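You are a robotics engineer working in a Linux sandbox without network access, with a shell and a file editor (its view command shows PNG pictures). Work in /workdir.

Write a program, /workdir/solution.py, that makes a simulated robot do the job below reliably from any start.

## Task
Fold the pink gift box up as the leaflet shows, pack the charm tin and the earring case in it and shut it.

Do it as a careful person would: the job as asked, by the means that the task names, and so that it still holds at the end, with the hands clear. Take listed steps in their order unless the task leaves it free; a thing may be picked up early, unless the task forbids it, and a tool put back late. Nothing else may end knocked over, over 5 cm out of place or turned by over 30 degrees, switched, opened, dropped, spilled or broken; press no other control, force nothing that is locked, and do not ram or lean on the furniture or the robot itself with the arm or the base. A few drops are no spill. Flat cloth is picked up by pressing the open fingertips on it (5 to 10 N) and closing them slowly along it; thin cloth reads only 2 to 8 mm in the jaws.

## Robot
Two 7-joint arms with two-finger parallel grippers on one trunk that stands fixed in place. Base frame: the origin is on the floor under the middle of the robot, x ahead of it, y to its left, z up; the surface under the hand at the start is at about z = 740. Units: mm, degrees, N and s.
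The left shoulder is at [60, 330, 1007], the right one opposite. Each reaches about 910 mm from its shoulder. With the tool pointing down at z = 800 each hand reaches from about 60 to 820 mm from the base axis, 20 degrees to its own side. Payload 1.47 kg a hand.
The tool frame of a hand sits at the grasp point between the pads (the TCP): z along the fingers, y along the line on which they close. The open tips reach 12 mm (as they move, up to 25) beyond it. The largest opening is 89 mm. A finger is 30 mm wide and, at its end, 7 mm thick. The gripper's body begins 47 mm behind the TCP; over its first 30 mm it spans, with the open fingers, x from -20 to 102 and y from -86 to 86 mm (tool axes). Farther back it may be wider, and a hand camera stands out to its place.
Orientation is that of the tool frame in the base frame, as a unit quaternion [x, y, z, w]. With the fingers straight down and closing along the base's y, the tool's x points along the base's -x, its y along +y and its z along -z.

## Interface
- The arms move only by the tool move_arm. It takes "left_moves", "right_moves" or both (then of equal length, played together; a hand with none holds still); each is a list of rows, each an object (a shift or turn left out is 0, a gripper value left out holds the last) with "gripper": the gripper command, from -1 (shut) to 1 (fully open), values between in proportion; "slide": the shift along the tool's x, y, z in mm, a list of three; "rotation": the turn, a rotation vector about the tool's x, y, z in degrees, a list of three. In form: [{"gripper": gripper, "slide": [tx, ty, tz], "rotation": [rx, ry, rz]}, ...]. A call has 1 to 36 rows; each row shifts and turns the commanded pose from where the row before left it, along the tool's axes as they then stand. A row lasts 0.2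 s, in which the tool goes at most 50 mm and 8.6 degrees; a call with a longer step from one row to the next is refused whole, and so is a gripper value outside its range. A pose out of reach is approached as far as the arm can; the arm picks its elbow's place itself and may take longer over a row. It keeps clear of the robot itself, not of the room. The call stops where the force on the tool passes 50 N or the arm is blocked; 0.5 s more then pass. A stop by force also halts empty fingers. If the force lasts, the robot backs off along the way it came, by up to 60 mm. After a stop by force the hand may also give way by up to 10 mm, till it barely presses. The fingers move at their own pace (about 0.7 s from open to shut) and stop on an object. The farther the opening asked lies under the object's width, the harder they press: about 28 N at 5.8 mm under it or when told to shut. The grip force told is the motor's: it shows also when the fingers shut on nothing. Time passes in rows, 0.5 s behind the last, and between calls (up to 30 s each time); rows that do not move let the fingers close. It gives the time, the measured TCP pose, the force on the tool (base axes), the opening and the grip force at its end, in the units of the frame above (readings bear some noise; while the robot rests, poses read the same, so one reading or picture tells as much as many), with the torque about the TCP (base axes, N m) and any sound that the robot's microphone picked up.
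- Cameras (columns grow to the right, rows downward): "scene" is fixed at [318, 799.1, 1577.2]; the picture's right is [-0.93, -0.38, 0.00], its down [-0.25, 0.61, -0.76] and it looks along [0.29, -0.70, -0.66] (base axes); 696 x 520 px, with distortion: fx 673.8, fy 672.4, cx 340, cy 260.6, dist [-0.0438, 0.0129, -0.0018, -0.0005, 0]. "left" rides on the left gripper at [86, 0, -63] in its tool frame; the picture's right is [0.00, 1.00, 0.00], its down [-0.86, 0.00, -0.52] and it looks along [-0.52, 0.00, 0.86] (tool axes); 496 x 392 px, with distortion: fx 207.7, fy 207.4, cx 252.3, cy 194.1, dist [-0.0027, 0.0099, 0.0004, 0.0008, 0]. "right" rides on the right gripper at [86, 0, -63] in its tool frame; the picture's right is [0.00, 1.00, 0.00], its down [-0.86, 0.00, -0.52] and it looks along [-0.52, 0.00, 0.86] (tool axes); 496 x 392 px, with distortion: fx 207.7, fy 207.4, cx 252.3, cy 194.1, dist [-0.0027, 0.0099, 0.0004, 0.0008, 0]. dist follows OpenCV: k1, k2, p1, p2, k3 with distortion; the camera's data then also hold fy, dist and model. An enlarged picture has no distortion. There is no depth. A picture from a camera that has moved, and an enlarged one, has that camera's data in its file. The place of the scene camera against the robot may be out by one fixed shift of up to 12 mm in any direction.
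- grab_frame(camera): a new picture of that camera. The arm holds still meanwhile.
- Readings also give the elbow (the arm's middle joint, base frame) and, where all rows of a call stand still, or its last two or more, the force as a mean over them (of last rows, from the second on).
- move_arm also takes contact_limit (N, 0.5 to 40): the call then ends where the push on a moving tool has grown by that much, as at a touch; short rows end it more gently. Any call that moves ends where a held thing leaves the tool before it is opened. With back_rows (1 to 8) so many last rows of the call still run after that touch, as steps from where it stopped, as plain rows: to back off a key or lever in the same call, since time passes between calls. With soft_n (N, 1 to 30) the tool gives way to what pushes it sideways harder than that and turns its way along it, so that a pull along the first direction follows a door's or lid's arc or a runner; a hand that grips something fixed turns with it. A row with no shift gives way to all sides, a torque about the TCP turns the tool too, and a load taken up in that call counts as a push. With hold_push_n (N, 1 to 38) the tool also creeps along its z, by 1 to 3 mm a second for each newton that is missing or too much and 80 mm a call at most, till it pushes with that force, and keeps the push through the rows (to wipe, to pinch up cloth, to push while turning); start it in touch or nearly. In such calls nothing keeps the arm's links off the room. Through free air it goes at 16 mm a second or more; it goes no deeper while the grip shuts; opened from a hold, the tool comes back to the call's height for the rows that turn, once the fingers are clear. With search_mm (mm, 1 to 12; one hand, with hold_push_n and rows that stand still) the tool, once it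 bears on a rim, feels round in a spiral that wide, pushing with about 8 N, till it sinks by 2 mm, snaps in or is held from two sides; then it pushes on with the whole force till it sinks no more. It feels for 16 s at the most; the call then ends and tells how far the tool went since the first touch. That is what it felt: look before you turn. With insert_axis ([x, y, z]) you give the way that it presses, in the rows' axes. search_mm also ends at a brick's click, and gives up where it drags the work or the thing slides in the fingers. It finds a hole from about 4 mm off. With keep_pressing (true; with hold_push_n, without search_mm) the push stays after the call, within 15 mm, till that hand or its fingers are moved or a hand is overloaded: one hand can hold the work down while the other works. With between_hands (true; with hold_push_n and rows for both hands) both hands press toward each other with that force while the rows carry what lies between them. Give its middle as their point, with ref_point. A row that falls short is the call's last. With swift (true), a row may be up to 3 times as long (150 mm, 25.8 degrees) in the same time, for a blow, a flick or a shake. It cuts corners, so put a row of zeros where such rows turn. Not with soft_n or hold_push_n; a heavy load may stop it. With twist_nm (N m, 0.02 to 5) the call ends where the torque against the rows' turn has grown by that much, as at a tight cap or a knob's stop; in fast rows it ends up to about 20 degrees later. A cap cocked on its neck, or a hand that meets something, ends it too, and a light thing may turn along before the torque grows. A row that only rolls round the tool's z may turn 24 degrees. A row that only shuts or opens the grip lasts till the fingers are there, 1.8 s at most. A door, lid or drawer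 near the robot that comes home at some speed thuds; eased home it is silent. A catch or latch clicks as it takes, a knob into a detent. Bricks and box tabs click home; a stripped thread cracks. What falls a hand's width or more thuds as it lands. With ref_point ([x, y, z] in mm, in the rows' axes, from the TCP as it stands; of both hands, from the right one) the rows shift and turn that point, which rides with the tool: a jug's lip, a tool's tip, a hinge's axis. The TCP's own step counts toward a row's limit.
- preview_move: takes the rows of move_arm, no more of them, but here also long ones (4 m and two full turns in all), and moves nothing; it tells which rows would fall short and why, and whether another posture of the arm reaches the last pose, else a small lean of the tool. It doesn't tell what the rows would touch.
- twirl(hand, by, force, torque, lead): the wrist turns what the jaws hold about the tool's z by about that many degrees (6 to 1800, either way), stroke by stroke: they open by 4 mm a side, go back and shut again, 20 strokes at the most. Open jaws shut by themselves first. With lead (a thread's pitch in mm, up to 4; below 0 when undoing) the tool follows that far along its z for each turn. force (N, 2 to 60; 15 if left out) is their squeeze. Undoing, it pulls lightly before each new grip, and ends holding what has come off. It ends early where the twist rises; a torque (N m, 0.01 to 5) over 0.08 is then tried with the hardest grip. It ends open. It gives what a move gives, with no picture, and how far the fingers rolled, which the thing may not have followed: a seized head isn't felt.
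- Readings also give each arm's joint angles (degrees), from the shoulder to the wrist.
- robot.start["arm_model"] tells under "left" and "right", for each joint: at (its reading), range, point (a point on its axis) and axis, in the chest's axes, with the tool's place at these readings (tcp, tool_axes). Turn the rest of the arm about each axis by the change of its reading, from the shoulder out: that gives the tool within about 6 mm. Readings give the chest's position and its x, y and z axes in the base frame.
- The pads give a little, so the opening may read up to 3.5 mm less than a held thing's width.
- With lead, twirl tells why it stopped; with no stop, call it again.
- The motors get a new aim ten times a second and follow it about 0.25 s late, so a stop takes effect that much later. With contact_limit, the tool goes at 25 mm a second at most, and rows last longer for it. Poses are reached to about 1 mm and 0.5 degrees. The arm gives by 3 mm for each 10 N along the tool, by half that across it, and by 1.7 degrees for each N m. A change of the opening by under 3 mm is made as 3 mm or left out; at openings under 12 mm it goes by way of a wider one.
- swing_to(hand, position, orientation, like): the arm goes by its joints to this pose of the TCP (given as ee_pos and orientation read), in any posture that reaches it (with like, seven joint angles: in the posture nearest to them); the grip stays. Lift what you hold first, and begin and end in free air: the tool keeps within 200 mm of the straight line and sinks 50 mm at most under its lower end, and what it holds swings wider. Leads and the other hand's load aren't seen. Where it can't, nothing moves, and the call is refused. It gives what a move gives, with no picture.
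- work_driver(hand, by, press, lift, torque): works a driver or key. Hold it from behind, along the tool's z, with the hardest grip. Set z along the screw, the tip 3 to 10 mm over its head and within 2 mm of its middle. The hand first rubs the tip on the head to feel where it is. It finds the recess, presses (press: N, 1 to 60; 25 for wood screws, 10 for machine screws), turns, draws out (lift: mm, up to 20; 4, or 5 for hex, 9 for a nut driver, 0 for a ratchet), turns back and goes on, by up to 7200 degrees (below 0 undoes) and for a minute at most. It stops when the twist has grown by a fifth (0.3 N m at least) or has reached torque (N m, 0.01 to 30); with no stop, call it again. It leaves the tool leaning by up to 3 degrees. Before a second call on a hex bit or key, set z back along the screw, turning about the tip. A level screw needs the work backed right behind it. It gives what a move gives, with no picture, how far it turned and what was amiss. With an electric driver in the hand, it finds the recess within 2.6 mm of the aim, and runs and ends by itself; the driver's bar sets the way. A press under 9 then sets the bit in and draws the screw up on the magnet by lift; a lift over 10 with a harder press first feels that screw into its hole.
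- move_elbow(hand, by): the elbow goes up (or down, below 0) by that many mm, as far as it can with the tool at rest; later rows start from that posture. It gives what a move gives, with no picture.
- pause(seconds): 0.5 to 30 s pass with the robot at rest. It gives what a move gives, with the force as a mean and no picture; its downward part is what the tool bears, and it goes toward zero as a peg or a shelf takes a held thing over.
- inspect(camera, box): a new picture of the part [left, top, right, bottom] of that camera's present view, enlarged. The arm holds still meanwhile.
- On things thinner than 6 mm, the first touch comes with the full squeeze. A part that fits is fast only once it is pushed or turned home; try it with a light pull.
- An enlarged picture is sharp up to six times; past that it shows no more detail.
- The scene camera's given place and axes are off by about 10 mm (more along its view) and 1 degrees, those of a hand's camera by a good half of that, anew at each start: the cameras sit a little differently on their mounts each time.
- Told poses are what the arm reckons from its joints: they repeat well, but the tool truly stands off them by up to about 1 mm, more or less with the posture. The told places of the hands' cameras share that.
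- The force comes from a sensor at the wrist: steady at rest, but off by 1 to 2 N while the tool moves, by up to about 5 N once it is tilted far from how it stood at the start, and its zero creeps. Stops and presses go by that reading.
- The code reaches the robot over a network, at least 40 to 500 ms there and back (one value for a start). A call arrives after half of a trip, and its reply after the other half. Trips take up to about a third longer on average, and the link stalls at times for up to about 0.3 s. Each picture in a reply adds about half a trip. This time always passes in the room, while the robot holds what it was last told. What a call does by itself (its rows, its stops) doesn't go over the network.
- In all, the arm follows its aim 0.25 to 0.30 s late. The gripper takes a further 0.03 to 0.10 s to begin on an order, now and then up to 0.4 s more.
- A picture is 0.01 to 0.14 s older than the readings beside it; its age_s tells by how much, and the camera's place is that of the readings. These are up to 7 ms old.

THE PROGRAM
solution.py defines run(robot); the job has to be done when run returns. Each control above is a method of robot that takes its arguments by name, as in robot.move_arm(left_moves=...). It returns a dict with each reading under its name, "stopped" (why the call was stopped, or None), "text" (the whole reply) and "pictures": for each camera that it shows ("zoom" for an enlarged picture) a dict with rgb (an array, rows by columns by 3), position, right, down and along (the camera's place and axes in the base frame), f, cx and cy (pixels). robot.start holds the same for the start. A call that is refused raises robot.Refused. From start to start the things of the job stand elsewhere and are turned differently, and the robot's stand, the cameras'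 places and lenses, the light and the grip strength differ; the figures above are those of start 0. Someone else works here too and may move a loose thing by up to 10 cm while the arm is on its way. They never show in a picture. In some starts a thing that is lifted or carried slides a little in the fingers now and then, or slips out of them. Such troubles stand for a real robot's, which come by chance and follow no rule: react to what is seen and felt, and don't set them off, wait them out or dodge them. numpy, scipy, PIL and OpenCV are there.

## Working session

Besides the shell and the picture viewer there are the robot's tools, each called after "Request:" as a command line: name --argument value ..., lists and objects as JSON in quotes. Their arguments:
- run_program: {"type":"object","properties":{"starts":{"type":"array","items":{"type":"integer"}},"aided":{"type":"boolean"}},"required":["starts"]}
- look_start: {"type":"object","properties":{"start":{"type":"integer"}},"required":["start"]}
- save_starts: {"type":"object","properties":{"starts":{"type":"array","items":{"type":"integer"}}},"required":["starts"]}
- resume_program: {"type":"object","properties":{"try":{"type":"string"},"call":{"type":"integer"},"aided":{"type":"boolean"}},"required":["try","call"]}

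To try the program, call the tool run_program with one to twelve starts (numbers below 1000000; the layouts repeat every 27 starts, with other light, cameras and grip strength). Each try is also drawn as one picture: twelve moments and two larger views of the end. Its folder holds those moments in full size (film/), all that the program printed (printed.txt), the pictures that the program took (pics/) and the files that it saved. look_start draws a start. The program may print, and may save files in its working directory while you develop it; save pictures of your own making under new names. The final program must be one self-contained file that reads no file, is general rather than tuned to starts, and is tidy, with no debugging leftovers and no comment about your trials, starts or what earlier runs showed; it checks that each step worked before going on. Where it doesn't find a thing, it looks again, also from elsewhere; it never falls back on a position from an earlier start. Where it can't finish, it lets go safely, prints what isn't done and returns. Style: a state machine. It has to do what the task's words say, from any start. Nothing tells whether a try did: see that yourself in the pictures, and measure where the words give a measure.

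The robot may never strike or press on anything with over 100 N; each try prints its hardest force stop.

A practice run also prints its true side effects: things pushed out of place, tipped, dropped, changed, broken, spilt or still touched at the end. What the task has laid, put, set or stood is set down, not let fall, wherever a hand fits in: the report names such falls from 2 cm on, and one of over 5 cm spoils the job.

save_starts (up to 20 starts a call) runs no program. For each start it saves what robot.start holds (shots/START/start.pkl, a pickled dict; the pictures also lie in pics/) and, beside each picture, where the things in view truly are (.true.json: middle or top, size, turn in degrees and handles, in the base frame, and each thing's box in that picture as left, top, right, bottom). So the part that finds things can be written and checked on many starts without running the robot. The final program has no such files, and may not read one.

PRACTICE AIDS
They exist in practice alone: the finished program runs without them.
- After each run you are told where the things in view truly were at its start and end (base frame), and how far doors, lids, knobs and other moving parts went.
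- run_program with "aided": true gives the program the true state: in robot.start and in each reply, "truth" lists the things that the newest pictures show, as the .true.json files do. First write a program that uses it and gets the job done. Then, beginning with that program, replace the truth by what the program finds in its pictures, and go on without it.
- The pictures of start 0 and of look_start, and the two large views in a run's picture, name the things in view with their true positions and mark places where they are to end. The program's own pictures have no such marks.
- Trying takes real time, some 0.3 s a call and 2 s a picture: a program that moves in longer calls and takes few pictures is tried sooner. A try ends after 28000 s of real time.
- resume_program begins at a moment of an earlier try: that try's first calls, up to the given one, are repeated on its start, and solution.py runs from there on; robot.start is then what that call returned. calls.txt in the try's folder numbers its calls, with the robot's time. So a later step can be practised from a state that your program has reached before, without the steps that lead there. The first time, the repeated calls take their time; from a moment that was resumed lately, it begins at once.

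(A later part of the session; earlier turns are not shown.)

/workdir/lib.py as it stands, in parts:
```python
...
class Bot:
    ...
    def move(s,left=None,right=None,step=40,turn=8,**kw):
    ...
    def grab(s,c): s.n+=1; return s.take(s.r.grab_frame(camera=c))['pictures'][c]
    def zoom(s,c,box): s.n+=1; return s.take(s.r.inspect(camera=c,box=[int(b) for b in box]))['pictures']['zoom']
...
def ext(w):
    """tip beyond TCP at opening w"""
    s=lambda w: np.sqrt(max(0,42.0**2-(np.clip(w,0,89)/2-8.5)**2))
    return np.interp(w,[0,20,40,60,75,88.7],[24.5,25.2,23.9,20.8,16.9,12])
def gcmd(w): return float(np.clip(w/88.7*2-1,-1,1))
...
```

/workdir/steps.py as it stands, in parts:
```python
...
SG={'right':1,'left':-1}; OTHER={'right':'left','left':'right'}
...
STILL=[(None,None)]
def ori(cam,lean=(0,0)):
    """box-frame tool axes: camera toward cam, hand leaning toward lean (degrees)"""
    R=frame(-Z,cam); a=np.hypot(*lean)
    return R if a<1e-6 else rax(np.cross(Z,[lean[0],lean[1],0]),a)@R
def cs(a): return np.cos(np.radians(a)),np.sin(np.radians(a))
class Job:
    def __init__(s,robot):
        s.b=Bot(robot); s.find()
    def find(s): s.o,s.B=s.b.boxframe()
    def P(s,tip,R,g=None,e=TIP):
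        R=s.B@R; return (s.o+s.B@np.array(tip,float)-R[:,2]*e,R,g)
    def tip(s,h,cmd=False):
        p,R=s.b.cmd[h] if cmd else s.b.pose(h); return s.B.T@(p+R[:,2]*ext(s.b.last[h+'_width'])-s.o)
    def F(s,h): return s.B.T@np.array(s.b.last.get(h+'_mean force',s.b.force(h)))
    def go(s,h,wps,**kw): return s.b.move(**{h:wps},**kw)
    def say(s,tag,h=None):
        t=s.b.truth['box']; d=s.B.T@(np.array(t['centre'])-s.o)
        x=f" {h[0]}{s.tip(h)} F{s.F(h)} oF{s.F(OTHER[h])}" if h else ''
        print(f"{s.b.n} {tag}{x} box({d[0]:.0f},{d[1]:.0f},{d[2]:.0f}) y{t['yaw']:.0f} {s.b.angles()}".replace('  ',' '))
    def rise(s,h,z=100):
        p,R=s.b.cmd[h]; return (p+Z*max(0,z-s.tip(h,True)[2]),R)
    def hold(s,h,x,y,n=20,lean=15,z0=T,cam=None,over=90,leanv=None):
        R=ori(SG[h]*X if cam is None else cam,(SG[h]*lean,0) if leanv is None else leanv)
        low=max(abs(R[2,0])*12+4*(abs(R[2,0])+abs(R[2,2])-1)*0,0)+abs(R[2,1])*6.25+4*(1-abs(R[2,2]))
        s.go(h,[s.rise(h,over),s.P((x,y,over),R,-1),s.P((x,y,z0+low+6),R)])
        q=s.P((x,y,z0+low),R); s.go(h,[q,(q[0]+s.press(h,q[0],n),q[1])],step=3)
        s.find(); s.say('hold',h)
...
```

View /workdir/runs/015_start21/film/11_117s.png

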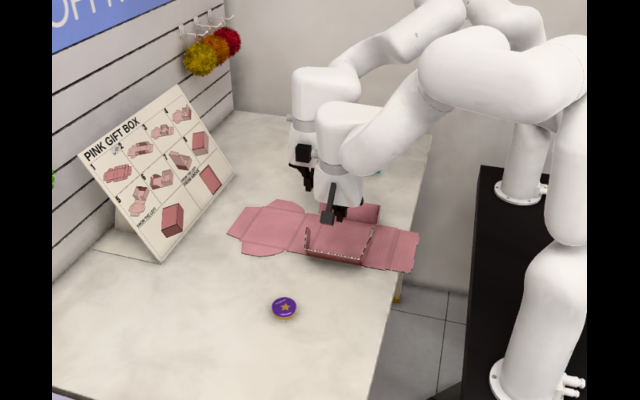

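View /workdir/my/leaf.jpg

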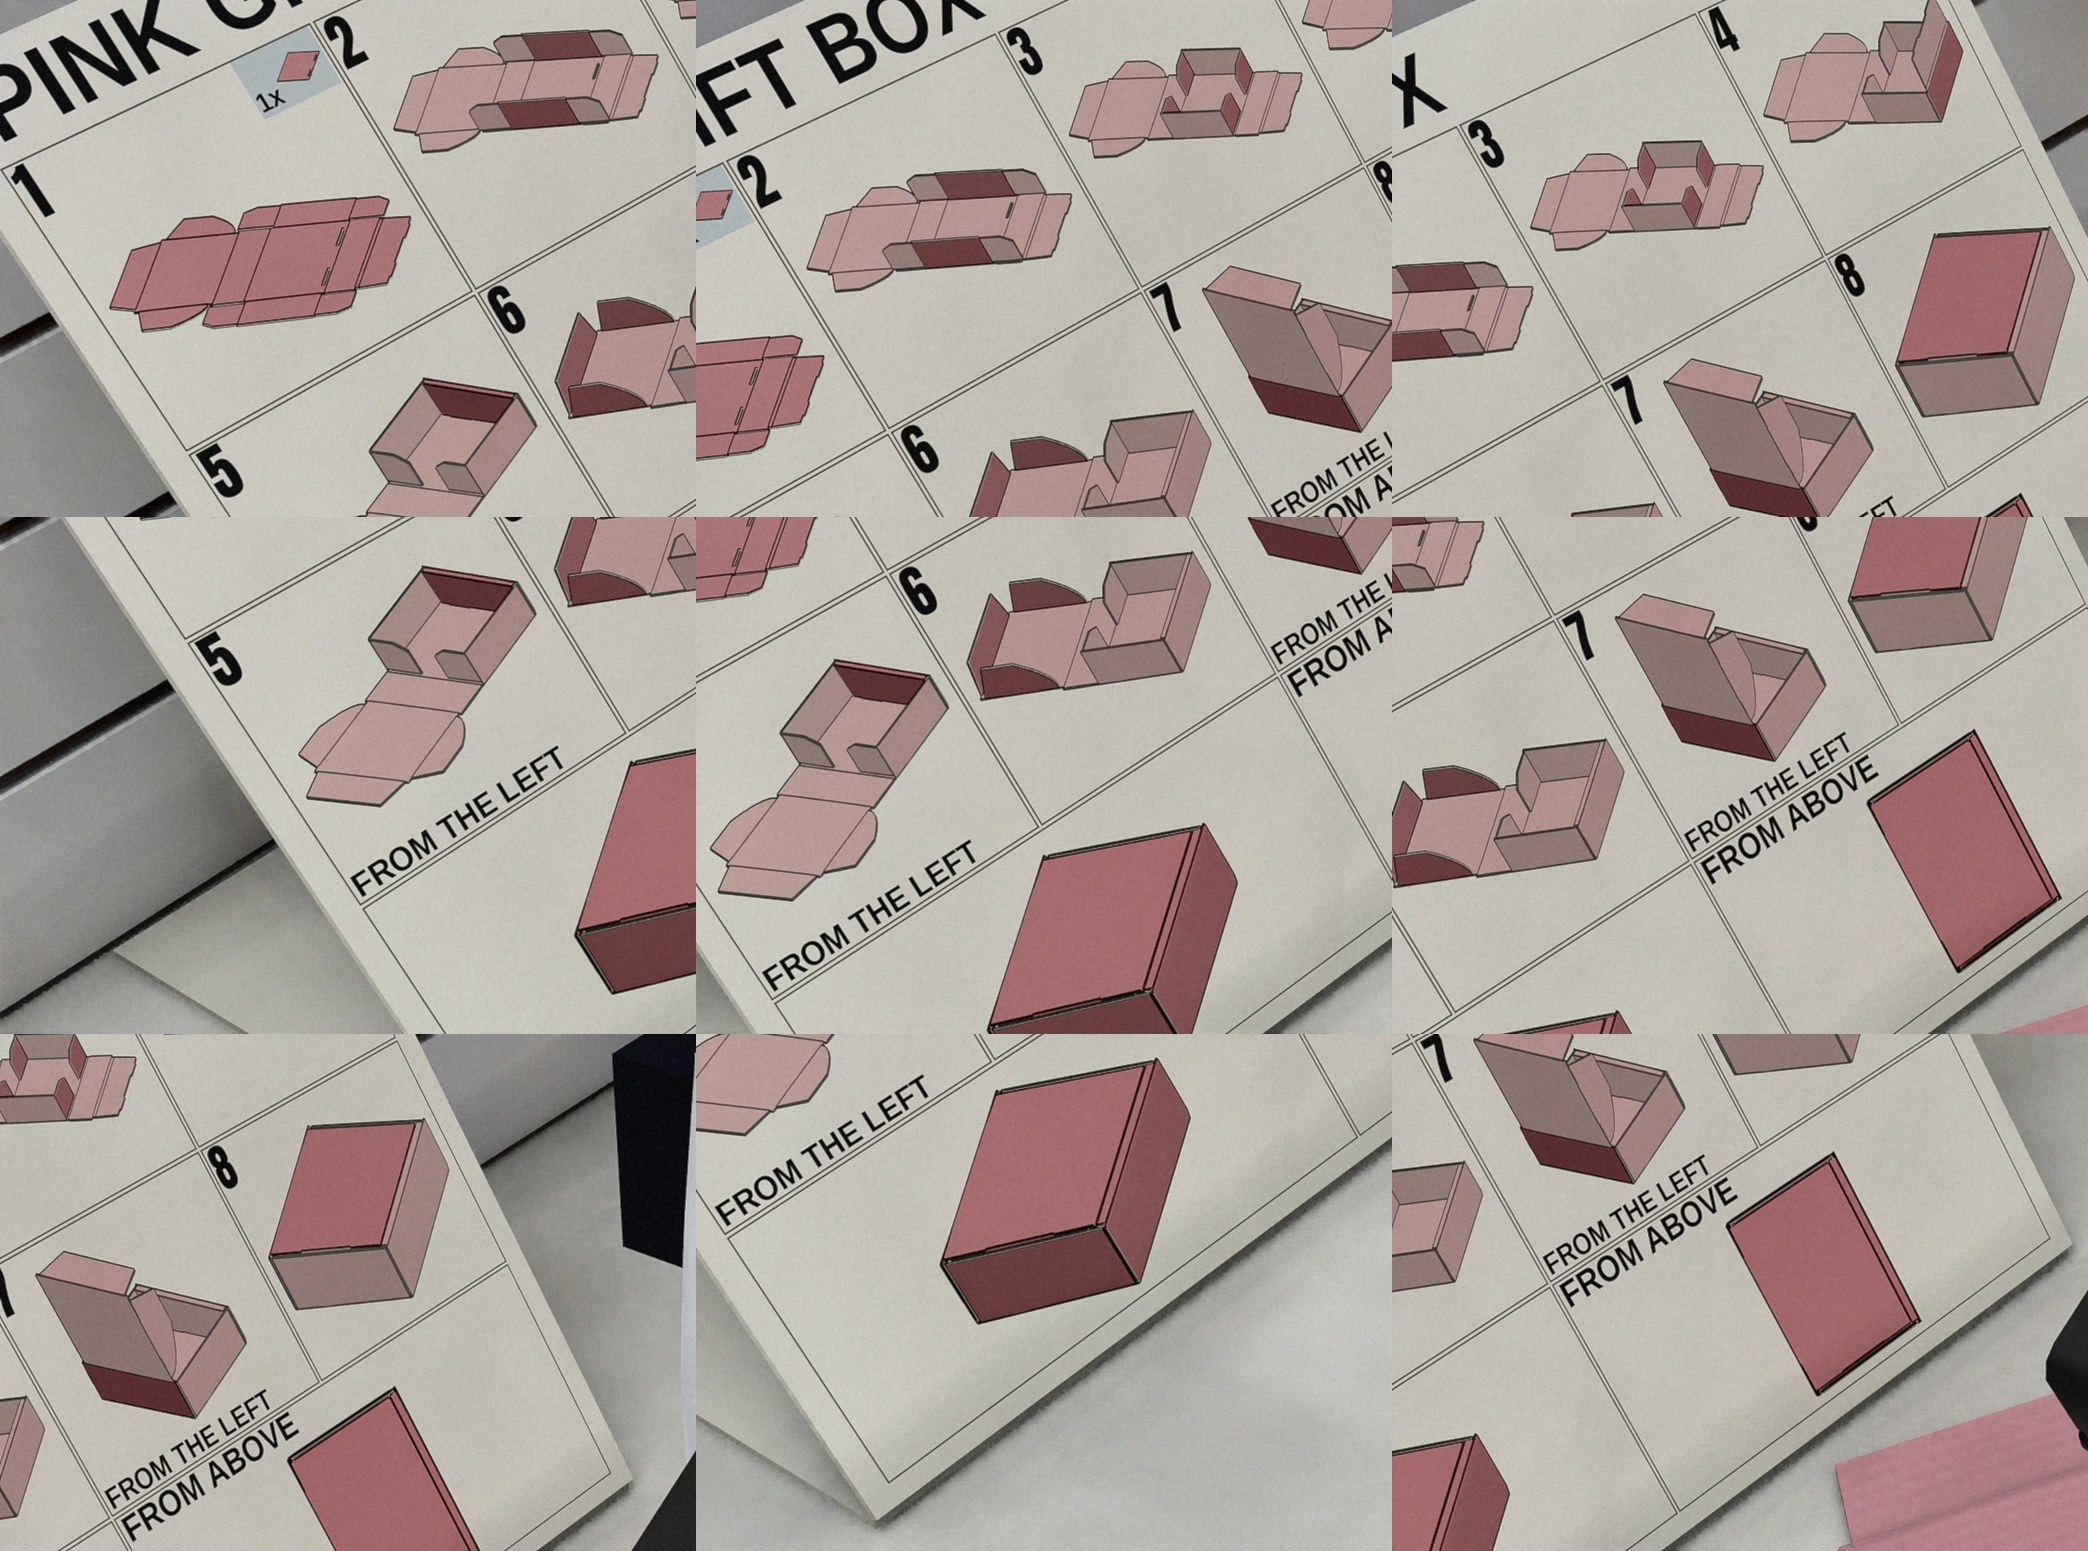

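View /workdir/my/rect.jpg

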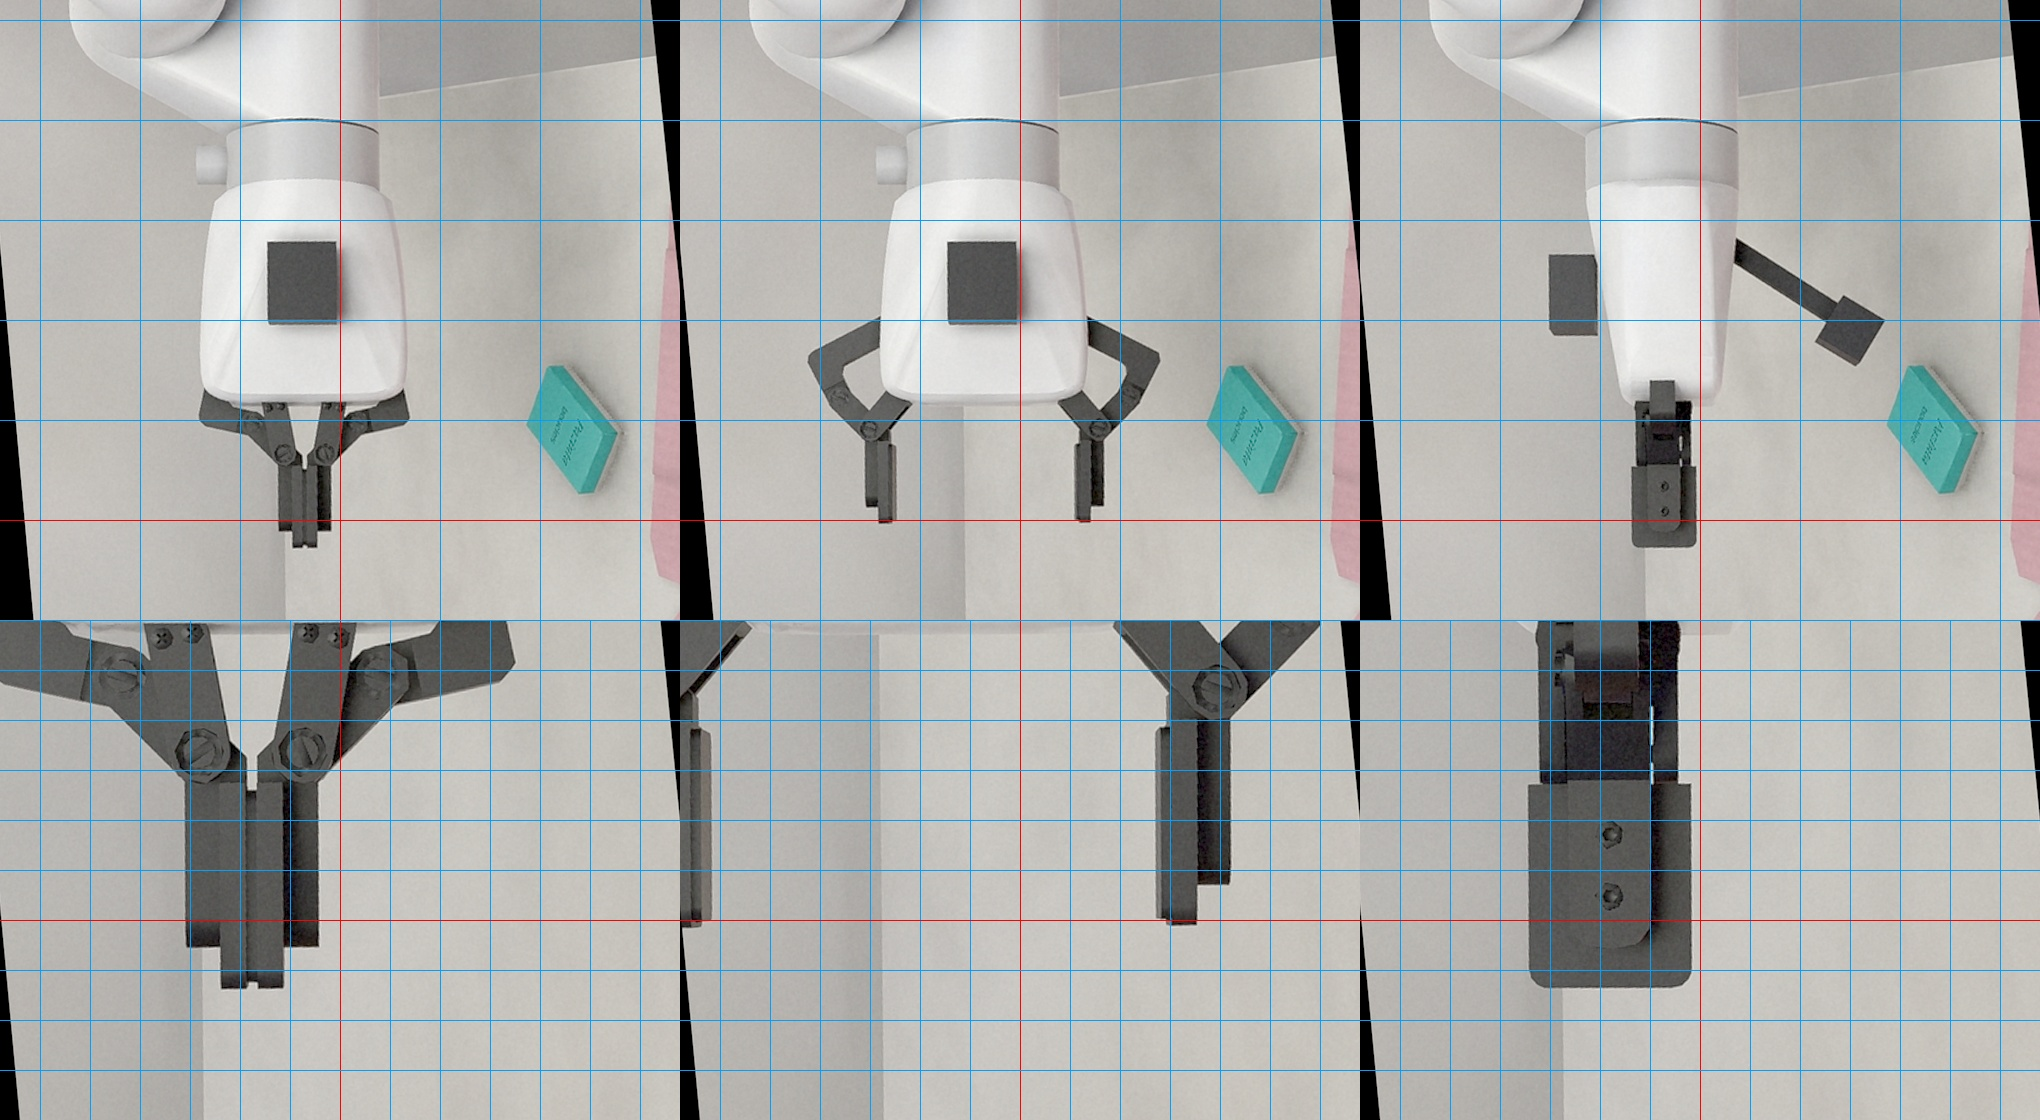

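```bash
cd /workdir; cat >> steps.py <<'EOF'
    def squeeze_sides(s,x=81.45):
        w={h:[s.rise(h,90),s.P((SG[h]*145,0,90),ori(SG[h]*X),-1),s.P((SG[h]*145,0,28),ori(SG[h]*X)),s.P((SG[h]*(x+1.35+16),0,28),ori(SG[h]*X))]+STILL for h in SG}
        s.b.move(**w,step=15); s.say('sides','right')
        s.b.move(**{h:[s.P((SG[h]*135,0,28),ori(SG[h]*X)),s.P((SG[h]*135,0,100),ori(SG[h]*X))] for h in SG},step=20); s.say('free')
    def finger(s,h,x,pad,lean,w):
        """pose with the +y finger's pad tip at pad=(y,z)"""
        c,sn=cs(lean); R=ori(SG[h]*X,(0,-lean))
        return s.P((x,pad[0]-c*w/2,pad[1]-sn*w/2),R,gcmd(w) if w>0 else -1,ext(w))
    def front(s,h,x=15,lam=25,upto=99):
        H0=np.array([-66.5,1.35]); v2=lambda a:np.array([-cs(a)[0],cs(a)[1]])
        def chain(a,b,c,r):
            """point r along the inner wall on its outer face, and that face's normal"""
            n=v2(a+b+c-90); return H0+51.15*v2(a)+6.75*v2(a+b)+r*v2(a+b+c)+n*1.35,n
        def on_face(C,lean,uv):
            c,sn=cs(lean); return C-uv[0]*np.array([c,sn])-uv[1]*np.array([-sn,c])
        def on_corner(C,n,lean):
            c,sn=cs(lean); V=[u*np.array([c,sn])+v*np.array([-sn,c]) for u,v in((0,0),(6.3,0),(13.3,8.5))]
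            k=np.array([v@n for v in V]); wt=np.exp(-(k-k.min())/1.5); m=(wt@np.array(V))/wt.sum()
            return C-m-n*(k.min()-m@n)
        E=chain(0,0,0,49.6)[0]; p0=on_face(E,lam,(13.3,27))
        s.go(h,[s.rise(h,100),s.finger(h,x,(p0[0]-25,100),lam,0),s.finger(h,x,(p0[0]-25,p0[1]-6),lam,0),s.finger(h,x,(p0[0],p0[1]-6),lam,0)])
        s.say('under',h)
        s.go(h,[s.finger(h,x,on_face(chain(a,a/12,a/12,49.6)[0],lam,(13.3,27-a/11)),lam,0) for a in np.arange(0,56,5)]); s.say('55',h)
        if upto<1: return
        s.go(h,[s.finger(h,x,on_corner(*chain(a,5,5,35),lam),lam,0) for a in np.arange(60,91,5)]+STILL); s.say('90',h)
        if upto<2: return
        s.go(h,[s.finger(h,x,on_corner(*chain(90,5,5,35),lam),lam,w) for w in np.linspace(4,52,9)]+STILL); s.say('open',h)
        for bs in ((15,25,35,45),(55,65,75,85)):
            s.go(h,[s.finger(h,x,on_corner(*chain(90,b,5,35),lam),lam,52) for b in bs]+STILL); s.say('top',h)
        if upto<3: return
        for cs_ in((10,20,30),(40,50,60),(68,76,83)):
            wp=[]
            for c in cs_:
                lean=lam*max(0,1-c/70); p=on_corner(*chain(90,90,c,35),lean)
                wp+=[s.finger(h,x,p,lean,(p[0]+68)/cs(lean)[0])]*2
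            s.go(h,wp+STILL); s.say('in',h)
        s.go(h,[s.finger(h,x,(-58.4,18),0,9.4)[:2]+(gcmd(7),)]*5); s.say('shut',h); print(s.b.last[h+'_width'])
        s.go(h,[(None,None,gcmd(30))]*4); s.go(h,[s.rise(h,100)]); s.say('free',h)
EOF
cat > solution.py <<'EOF'
import sys; sys.path.insert(0,'/workdir')
from steps import *
def run(robot):
    j=Job(robot); b=j.b
    j.squeeze_sides(); j.find()
    j.hold('left',-48,20,n=22)
    j.front('right')
    j.go('left',[j.rise('left',100)]); j.say('end')
    b.grab('scene')
EOF
```

```text
(no output)
```

Request:
resume_program --try "runs/015_start21" --call 47 --aided true

```text
start 21: the program ran to its end; ended at 160 s after 18 calls; force stops 0; side effects: set box inner is still touched; picture: runs/016_start21/film.png
truly, at the start (base frame, mm): pink gift box middle [529.0, 27.0, 741.0], turned -97.0 degrees; charm tin middle [531.0, 275.0, 748.0], turned 51.0 degrees; pink gift box inside top [531.0, 27.0, 743.0], turned -97.0 degrees; earring case middle [484.0, -339.0, 748.0], turned -147.0 degrees; pink gift box left front ear middle [451.0, 144.0, 741.0], turned to -0.0 degrees (shut 90.0, open 0.0); pink gift box right front ear middle [424.0, -68.0, 741.0], turned to -0.0 degrees (shut 90.0, open 0.0); pink gift box left side middle [543.0, 133.0, 741.0], turned to -0.0 degrees (shut 90.0, open 0.0); pink gift box wall top middle [409.0, 42.0, 741.0], turned to -0.0 degrees (shut 90.0, open 0.0); pink gift box right side middle [516.0, -80.0, 741.0], turned to -0.0 degrees (shut 90.0, open 0.0); pink gift box front wall middle [438.0, 38.0, 741.0], turned to -0.0 degrees (shut 90.0, open 0.0); pink gift box inner wall middle [381.0, 45.0, 741.0], turned to -0.0 degrees (shut 90.0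, open 0.0); pink gift box right back ear middle [607.0, -91.0, 741.0], turned to 0.0 degrees (shut 90.0, open 0.0); pink gift box left back ear middle [634.0, 121.0, 741.0], turned to 0.0 degrees (shut 90.0, open 0.0); pink gift box back wall middle [621.0, 15.0, 741.0], turned to -0.0 degrees (shut 90.0, open 0.0); pink gift box right lid wing middle [698.0, -91.0, 741.0], turned to 0.0 degrees (shut 90.0, open 0.0); pink gift box left lid wing middle [722.0, 99.0, 741.0], turned to 0.0 degrees (shut 90.0, open 0.0)
truly, at the end (base frame, mm): pink gift box middle [482.0, 12.0, 741.0], turned -86.0 degrees; charm tin middle [531.0, 275.0, 748.0], turned 51.0 degrees; pink gift box inside top [483.0, 12.0, 743.0], turned -86.0 degrees; pink gift box inner wall middle [428.0, 9.0, 817.0], turned to 10.4 degrees (shut 90.0, open 0.0); pink gift box wall top middle [409.0, 8.0, 795.0], turned to 39.9 degrees (shut 90.0, open 0.0); pink gift box front wall middle [411.0, 8.0, 767.0], turned to 81.3 degrees (shut 90.0, open 0.0); pink gift box right front ear middle [423.0, -56.0, 777.0], turned to 90.0 degrees (shut 90.0, open 0.0); pink gift box left front ear middle [414.0, 72.0, 776.0], turned to 89.6 degrees (shut 90.0, open 0.0); pink gift box left back ear middle [546.0, 82.0, 776.0], turned to 78.6 degrees (shut 90.0, open 0.0); pink gift box left side middle [476.0, 103.0, 765.0], turned to 67.7 degrees (shut 90.0, open 0.0); pink gift box right side middle [487.0, -79.0, 765.0], turned to 66.7 degrees (shut 90.0, open 0.0); pink gift box back wall middle [574.0, 18.0, 741.0], turned to -0.0 degrees (shut 90.0, open 0.0); pink gift box right back ear middle [554.0, -49.0, 776.0], turned to 78.9 degrees (shut 90.0, open 0.0); pink gift box left lid wing middle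 [658.0, 119.0, 742.0], turned to 0.0 degrees (shut 90.0, open 0.0); pink gift box lid middle [661.0, 23.0, 742.0], turned to 0.0 degrees (shut 90.0, open 0.0); pink gift box right lid wing middle [670.0, -72.0, 742.0], turned to 0.1 degrees (shut 90.0, open 0.0)
truly, parts that move: pink gift box left front ear turns from 90 (shut) to 0 (open) degrees: -0 at the start, -1.4 to 151.4 on the way, 89.6 at the end; pink gift box right front ear turns from 90 (shut) to 0 (open) degrees: -0 at the start, -0 to 153.4 on the way, 90 at the end; pink gift box left side turns from 90 (shut) to 0 (open) degrees: -0 at the start, -0 to 135 on the way, 67.7 at the end; pink gift box wall top turns from 90 (shut) to 0 (open) degrees: -0 at the start, -0 to 57.6 on the way, 39.9 at the end; pink gift box right side turns from 90 (shut) to 0 (open) degrees: -0 at the start, -0 to 134.1 on the way, 66.7 at the end; pink gift box front wall turns from 90 (shut) to 0 (open) degrees: -0 at the start, -0 to 98.7 on the way, 81.3 at the end; pink gift box inner wall turns from 90 (shut) to 0 (open) degrees: -0 at the start, -0 to 21.5 on the way, 10.4 at the end; pink gift box right back ear turns from 90 (shut) to 0 (open) degrees: 0 at the start, -0.1 to 153.5 on the way, 78.9 at the end
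1 sides r[98.6 -0.1 28.7] F[ 0.8 -0.2 -0.3] oF[-0.5 -0.3 0.1] box(0,0,2) y-90 LBE=80 LFE=78 LS=90 RBE=79 RFE=79 RS=89
2 free box(-1,0,2) y-90 LBE=80 LFE=78 LS=70 RBE=79 RFE=79 RS=69
4 hold l[-48.1 19.8  5.9] F[ 1.1 -2.2 17.6] oF[ 0.4 -0.1 -0.4] box(0,0,1) y-90 LBE=80 LFE=78 LS=70 RBE=79 RFE=79 RS=69
5 under r[ 14.1 -175.6 -35.3] F[ 0.4 -0.7 -0.4] oF[ 1.1 -2. 17.8] box(0,0,1) y-90 LBE=80 LFE=78 LS=70 RBE=79 RFE=79 RS=69
6 55 r[ 14.5 -125.3  68.3] F[ 0.5 -0.7 -1.9] oF[ 1. -0.5 16.8] box(1,-0,1) y-90 FW=52 IW=7 LBE=80 LFE=78 LS=70 RBE=79 RFE=79 RS=69 WT=8
7 90 r[ 14.4 -69.6 86. ] F[ 0.9 -1.6 -0.3] oF[ 1.2 -0.6 16.9] box(1,-0,1) y-90 FW=89 IW=6 LBE=80 LFE=89 LS=68 RBE=79 RFE=89 RS=67 WT=6
8 open r[ 14.4 -93.1 74.9] F[-0.3 -1.3 0.4] oF[ 1.2 -0.4 16.7] box(0,0,1) y-90 FW=90 IW=4 LBE=80 LFE=92 LS=68 RBE=79 RFE=92 RS=67 WT=5
9 top r[ 13.1 -64.5 71.7] F[ 1.1 -3.2 5.1] oF[ 1.4 0.4 16.7] box(0,0,1) y-90 FW=98 IW=10 LBE=80 LFE=112 LS=66 RBE=79 RFE=111 RS=66 WT=13
10 top r[ 12.6 -50.5 48.2] F[ 0.3 -4.8 6.5] oF[ 1.5 1. 16.3] box(0,0,1) y-90 FW=99 IW=10 LBE=80 LFE=113 LS=65 RBE=79 RFE=113 RS=65 WT=12
11 in r[ 11. -51.3 41.6] F[ 5.6 -16.2 23.2] oF[-0.3 5.3 15. ] box(-1,3,1) y-88 FW=89 IW=15 LBE=79 LFE=99 LS=65 RBE=79 RFE=99 RS=64 WT=30
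12 in r[ 10.7 -56.4 35.2] F[ 6.2 -17.9 24.9] oF[-1.5 5.4 14.6] box(-2,5,1) y-88 FW=80 IW=16 LBE=79 LFE=98 LS=66 RBE=79 RFE=98 RS=65 WT=52
13 in r[ 10.3 -61.  32.6] F[ 5.5 -12.6 26.1] oF[-1.8 4.9 14.7] box(-2,5,1) y-87 FW=76 IW=21 LBE=79 LFE=98 LS=68 RBE=79 RFE=99 RS=66 WT=58
14 shut r[ 10.4 -61.4 32.5] F[ 3.9 -9.2 23. ] oF[-2.  4.4 15. ] box(-2,5,1) y-87 FW=75 IW=22 LBE=79 LFE=98 LS=68 RBE=79 RFE=99 RS=67 WT=58
44.7
  stop 16 stopped in row 3 (right hand): the held 
16 free r[ 14.9 -63.4 81.3] F[ 0.5 -0.8 0.5] oF[0.2 0.1 1.6] box(-2,6,1) y-87 FW=82 IW=10 LBE=79 LFE=91 LS=68 RBE=79 RFE=91 RS=67 WT=40
17 end box(-2,10,1) y-86 FW=81 IW=10 LBE=79 LFE=90 LS=68 RBE=79 RFE=90 RS=67 WT=40
```

View /workdir/runs/016_start21/film.png

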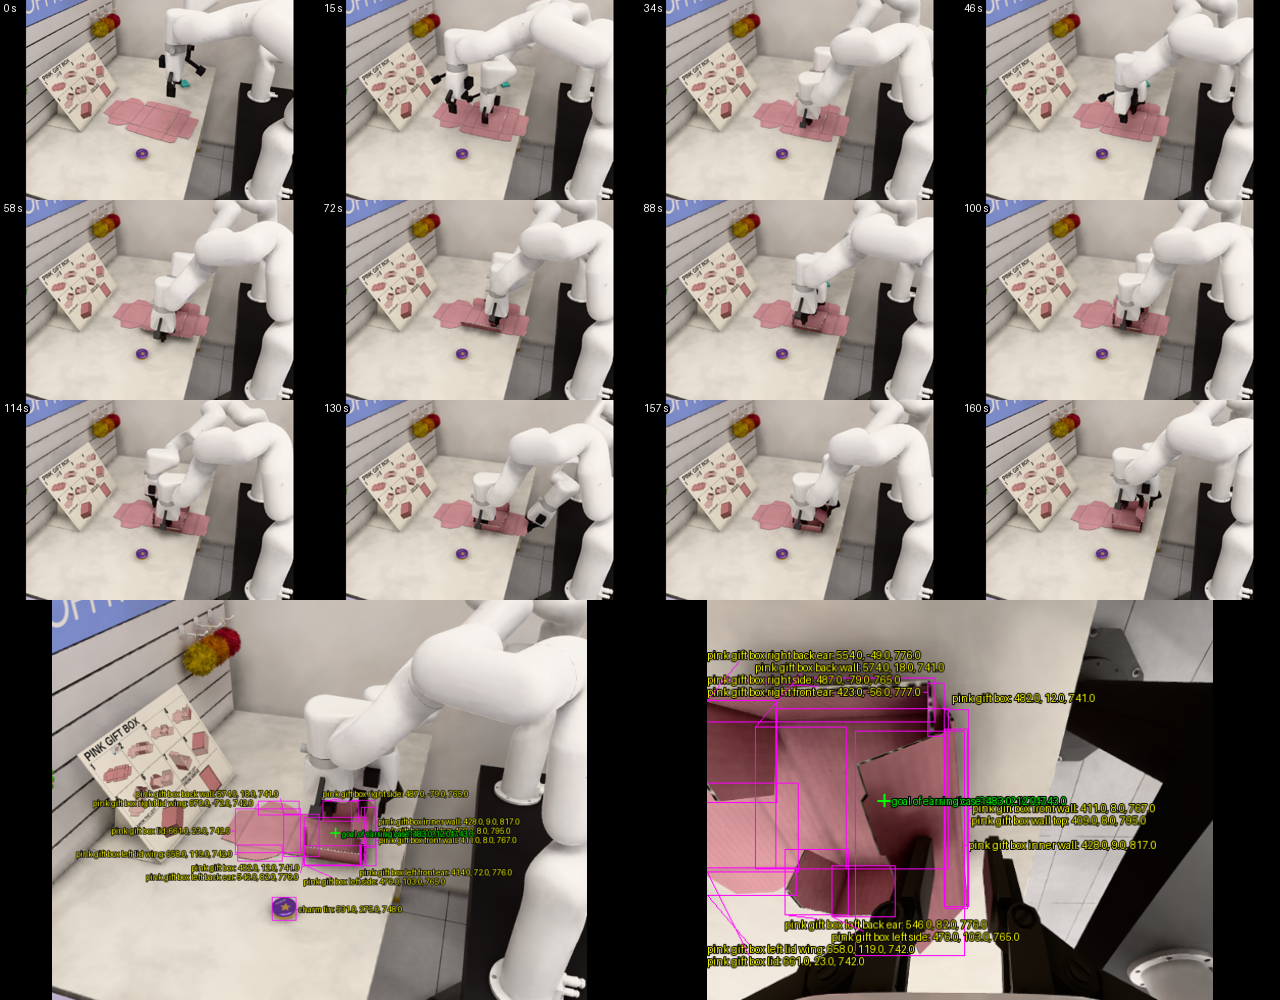

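```bash
cd /workdir; sed -n 46,60p runs/016_start21/calls.txt | cut -c1-150
python - <<'EOF'
import re
s=open('steps.py').read()
s=s.replace("""    def front(s,h,x=15,lam=25,upto=99):
        H0=np.array([-66.5,1.35]); v2=lambda a:np.array([-cs(a)[0],cs(a)[1]])
        def chain(a,b,c,r):
            \"\"\"point r along the inner wall on its outer face, and that face's normal\"\"\"
            n=v2(a+b+c-90); return H0+51.15*v2(a)+6.75*v2(a+b)+r*v2(a+b+c)+n*1.35,n
        def on_face(C,lean,uv):
            c,sn=cs(lean); return C-uv[0]*np.array([c,sn])-uv[1]*np.array([-sn,c])
        def on_corner(C,n,lean):
            c,sn=cs(lean); V=[u*np.array([c,sn])+v*np.array([-sn,c]) for u,v in((0,0),(6.3,0),(13.3,8.5))]
            k=np.array([v@n for v in V]); wt=np.exp(-(k-k.min())/1.5); m=(wt@np.array(V))/wt.sum()
            return C-m-n*(k.min()-m@n)
""","""    def front(s,h,x=15,lam=25,upto=99):
""")
s=s.replace("class Job:","""H0=np.array([-66.5,1.35]); v2=lambda a:np.array([-cs(a)[0],cs(a)[1]])
def chain(a,b,c,r):
    \"\"\"point r along the inner wall on its outer face, and that face's normal\"\"\"
    n=v2(a+b+c-90); return H0+51.15*v2(a)+6.75*v2(a+b)+r*v2(a+b+c)+n*1.35,n
def on_face(C,lean,uv):
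    c,sn=cs(lean); return C-uv[0]*np.array([c,sn])-uv[1]*np.array([-sn,c])
def on_corner(C,n,lean):
    c,sn=cs(lean); V=[u*np.array([c,sn])+v*np.array([-sn,c]) for u,v in((0,0),(6.3,0),(13.3,8.5))]
    k=np.array([v@n for v in V]); wt=np.exp(-(k-k.min())/1.5); m=(wt@np.array(V))/wt.sum()
    return C-m-n*(k.min()-m@n)
def sheet(ims,name,cols=3):
    import cv2
    h,w=ims[0].shape[:2]; ims=[cv2.resize(i,(w,h)) for i in ims]+[np.zeros_like(ims[0])]*(-len(ims)%cols)
    cv2.imwrite('/workdir/my/'+name,np.vstack([np.hstack(ims[i:i+cols]) for i in range(0,len(ims),cols)])[:,:,::-1])
class Job:""")
open('steps.py','w').write(s)
EOF
cat > solution.py <<'EOF'
import sys; sys.path.insert(0,'/workdir')
from steps import *
def run(robot):
    j=Job(robot); b=j.b; h='right'; ims=[]
    for a in np.arange(10,61,10):
        j.go(h,[j.finger(h,15,on_corner(*chain(90,a,5,35),25),25,52)]+STILL*2); j.say(f'top{a}',h)
        A={k:b.truth[k]['now'] for k in('front wall','wall top','inner wall')}
        C,n=chain(*A.values(),0); t=j.tip(h)[1:]; w=b.last['right_width']; c,sn=cs(25)
        print('   w',w,'gap',np.array([(t+(w/2+u)*np.array([c,sn])+v*np.array([-sn,c])-C)@n for u,v in((0,0),(6.3,0),(13.3,8.5))]))
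        ims.append(b.zoom('right',(120,130,400,392))['rgb'])
    sheet(ims,'s1.jpg')
EOF
```

```text
46 115.2 s move_arm
47 116.4 s move_arm
48 121.1 s move_arm
49 122.9 s move_arm
50 124.8 s move_arm
51 126.8 s move_arm
52 130.2 s move_arm
53 133.2 s move_arm
54 135.5 s move_arm
55 138.1 s move_arm
56 139.7 s move_arm
57 141.3 s move_arm
58 143.8 s move_arm
59 145.9 s move_arm
60 147.9 s move_arm
```

Request:
resume_program --try "runs/016_start21" --call 55 --aided true

```text
start 21: the program ran to its end; ended at 147 s after 12 calls; force stops 0; side effects: set box is still touched; set box inner is still touched; picture: runs/017_start21/film.png
truly, at the start (base frame, mm): pink gift box middle [529.0, 27.0, 741.0], turned -97.0 degrees; charm tin middle [531.0, 275.0, 748.0], turned 51.0 degrees; pink gift box inside top [531.0, 27.0, 743.0], turned -97.0 degrees; earring case middle [484.0, -339.0, 748.0], turned -147.0 degrees; pink gift box left front ear middle [451.0, 144.0, 741.0], turned to -0.0 degrees (shut 90.0, open 0.0); pink gift box right front ear middle [424.0, -68.0, 741.0], turned to -0.0 degrees (shut 90.0, open 0.0); pink gift box left side middle [543.0, 133.0, 741.0], turned to -0.0 degrees (shut 90.0, open 0.0); pink gift box wall top middle [409.0, 42.0, 741.0], turned to -0.0 degrees (shut 90.0, open 0.0); pink gift box right side middle [516.0, -80.0, 741.0], turned to -0.0 degrees (shut 90.0, open 0.0); pink gift box front wall middle [438.0, 38.0, 741.0], turned to -0.0 degrees (shut 90.0, open 0.0); pink gift box inner wall middle [381.0, 45.0, 741.0], turned to -0.0 degrees (shut 90.0, open 0.0); pink gift box right back ear middle [607.0, -91.0, 741.0], turned to 0.0 degrees (shut 90.0, open 0.0); pink gift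 box left back ear middle [634.0, 121.0, 741.0], turned to 0.0 degrees (shut 90.0, open 0.0); pink gift box back wall middle [621.0, 15.0, 741.0], turned to -0.0 degrees (shut 90.0, open 0.0); pink gift box right lid wing middle [698.0, -91.0, 741.0], turned to 0.0 degrees (shut 90.0, open 0.0); pink gift box left lid wing middle [722.0, 99.0, 741.0], turned to 0.0 degrees (shut 90.0, open 0.0)
truly, at the end (base frame, mm): pink gift box middle [473.0, 10.0, 741.0], turned -90.0 degrees; charm tin middle [531.0, 275.0, 748.0], turned 51.0 degrees; pink gift box inner wall middle [429.0, 9.0, 820.0], turned to 9.2 degrees (shut 90.0, open 0.0); pink gift box wall top middle [415.0, 9.0, 795.0], turned to 11.1 degrees (shut 90.0, open 0.0); pink gift box left side middle [472.0, 103.0, 764.0], turned to 63.3 degrees (shut 90.0, open 0.0); pink gift box left back ear middle [541.0, 78.0, 777.0], turned to 79.6 degrees (shut 90.0, open 0.0); pink gift box front wall middle [410.0, 9.0, 767.0], turned to 99.0 degrees (shut 90.0, open 0.0); pink gift box right front ear middle [420.0, -59.0, 777.0], turned to 111.2 degrees (shut 90.0, open 0.0); pink gift box left front ear middle [420.0, 78.0, 777.0], turned to 111.4 degrees (shut 90.0, open 0.0); pink gift box back wall middle [565.0, 10.0, 741.0], turned to 0.1 degrees (shut 90.0, open 0.0); pink gift box right side middle [473.0, -84.0, 764.0], turned to 63.0 degrees (shut 90.0, open 0.0); pink gift box right back ear middle [541.0, -58.0, 777.0], turned to 79.1 degrees (shut 90.0, open 0.0); pink gift box left lid wing middle [654.0, 106.0, 742.0], turned to 0.0 degrees (shut 90.0, open 0.0); pink gift box lid middle [652.0, 10.0, 742.0], turned to -0.0 degrees (shut 90.0, open 0.0); pink gift box right lid wing middle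 [655.0, -86.0, 742.0], turned to 0.1 degrees (shut 90.0, open 0.0); pink gift box lid flap middle [734.0, 11.0, 742.0], turned to -0.0 degrees (shut 90.0, open 0.0)
truly, parts that move: pink gift box left front ear turns from 90 (shut) to 0 (open) degrees: -0 at the start, -0 to 111.5 on the way, 111.4 at the end; pink gift box right front ear turns from 90 (shut) to 0 (open) degrees: -0 at the start, -0 to 111.3 on the way, 111.2 at the end; pink gift box left side turns from 90 (shut) to 0 (open) degrees: -0 at the start, -0 to 89.9 on the way, 63.3 at the end; pink gift box wall top turns from 90 (shut) to 0 (open) degrees: -0 at the start, -0 to 11.9 on the way, 11.1 at the end; pink gift box right side turns from 90 (shut) to 0 (open) degrees: -0 at the start, -0 to 89 on the way, 63 at the end; pink gift box front wall turns from 90 (shut) to 0 (open) degrees: -0 at the start, -0 to 99 on the way, 99 at the end; pink gift box inner wall turns from 90 (shut) to 0 (open) degrees: -0 at the start, -0 to 9.9 on the way, 9.2 at the end; pink gift box right back ear turns from 90 (shut) to 0 (open) degrees: 0 at the start, 0 to 79.2 on the way, 79.1 at the end
1 top10 r[ 15.1 -87.9 74.8] F[ 0.1 -1.6 -0.7] oF[ 1.1 -0.3 16.7] box(0,0,1) y-90 FW=92 IW=5 LBE=80 LFE=96 LS=68 RBE=79 RFE=96 RS=67 WT=6
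   w 51.5 gap [6.  1.1 0.9]
3 top20 r[ 14.8 -81.  75.9] F[ 0.8 -1.4 -0.3] oF[ 1.1 -0.3 16.7] box(0,0,1) y-90 FW=95 IW=6 LBE=80 LFE=103 LS=68 RBE=79 RFE=103 RS=67 WT=7
   w 52.0 gap [4.8 0.2 1.1]
5 top30 r[ 14.8 -74.1 74.2] F[ 0.5 -1.7 1.4] oF[ 1.1 -0.2 16.6] box(0,0,1) y-90 FW=97 IW=8 LBE=80 LFE=110 LS=67 RBE=79 RFE=109 RS=67 WT=10
   w 52.0 gap [ 3.1 -1.   1. ]
7 top40 r[ 15.1 -67.3 71.3] F[-0. -2.2 3.1] oF[ 1.2 -0.2 16.7] box(0,0,1) y-90 FW=98 IW=10 LBE=80 LFE=112 LS=66 RBE=79 RFE=111 RS=65 WT=12
   w 52.8 gap [-0.9 -4.5 -1.6]
9 top50 r[ 14.4 -61.5 67. ] F[-0.2 -3.1 4.7] oF[ 1.5 0.4 16.8] box(0,1,1) y-90 FW=99 IW=10 LBE=80 LFE=112 LS=64 RBE=79 RFE=111 RS=64 WT=12
   w 54.1 gap [ -8.  -11.6  -8.6]
11 top60 r[ 14.7 -56.1 60.9] F[-0.2 -2.4 3.4] oF[ 1.3 -0.1 16.8] box(0,1,1) y-90 FW=99 IW=9 LBE=80 LFE=111 LS=63 RBE=79 RFE=111 RS=63 WT=11
   w 55.1 gap [-16.1 -19.8 -17. ]
```

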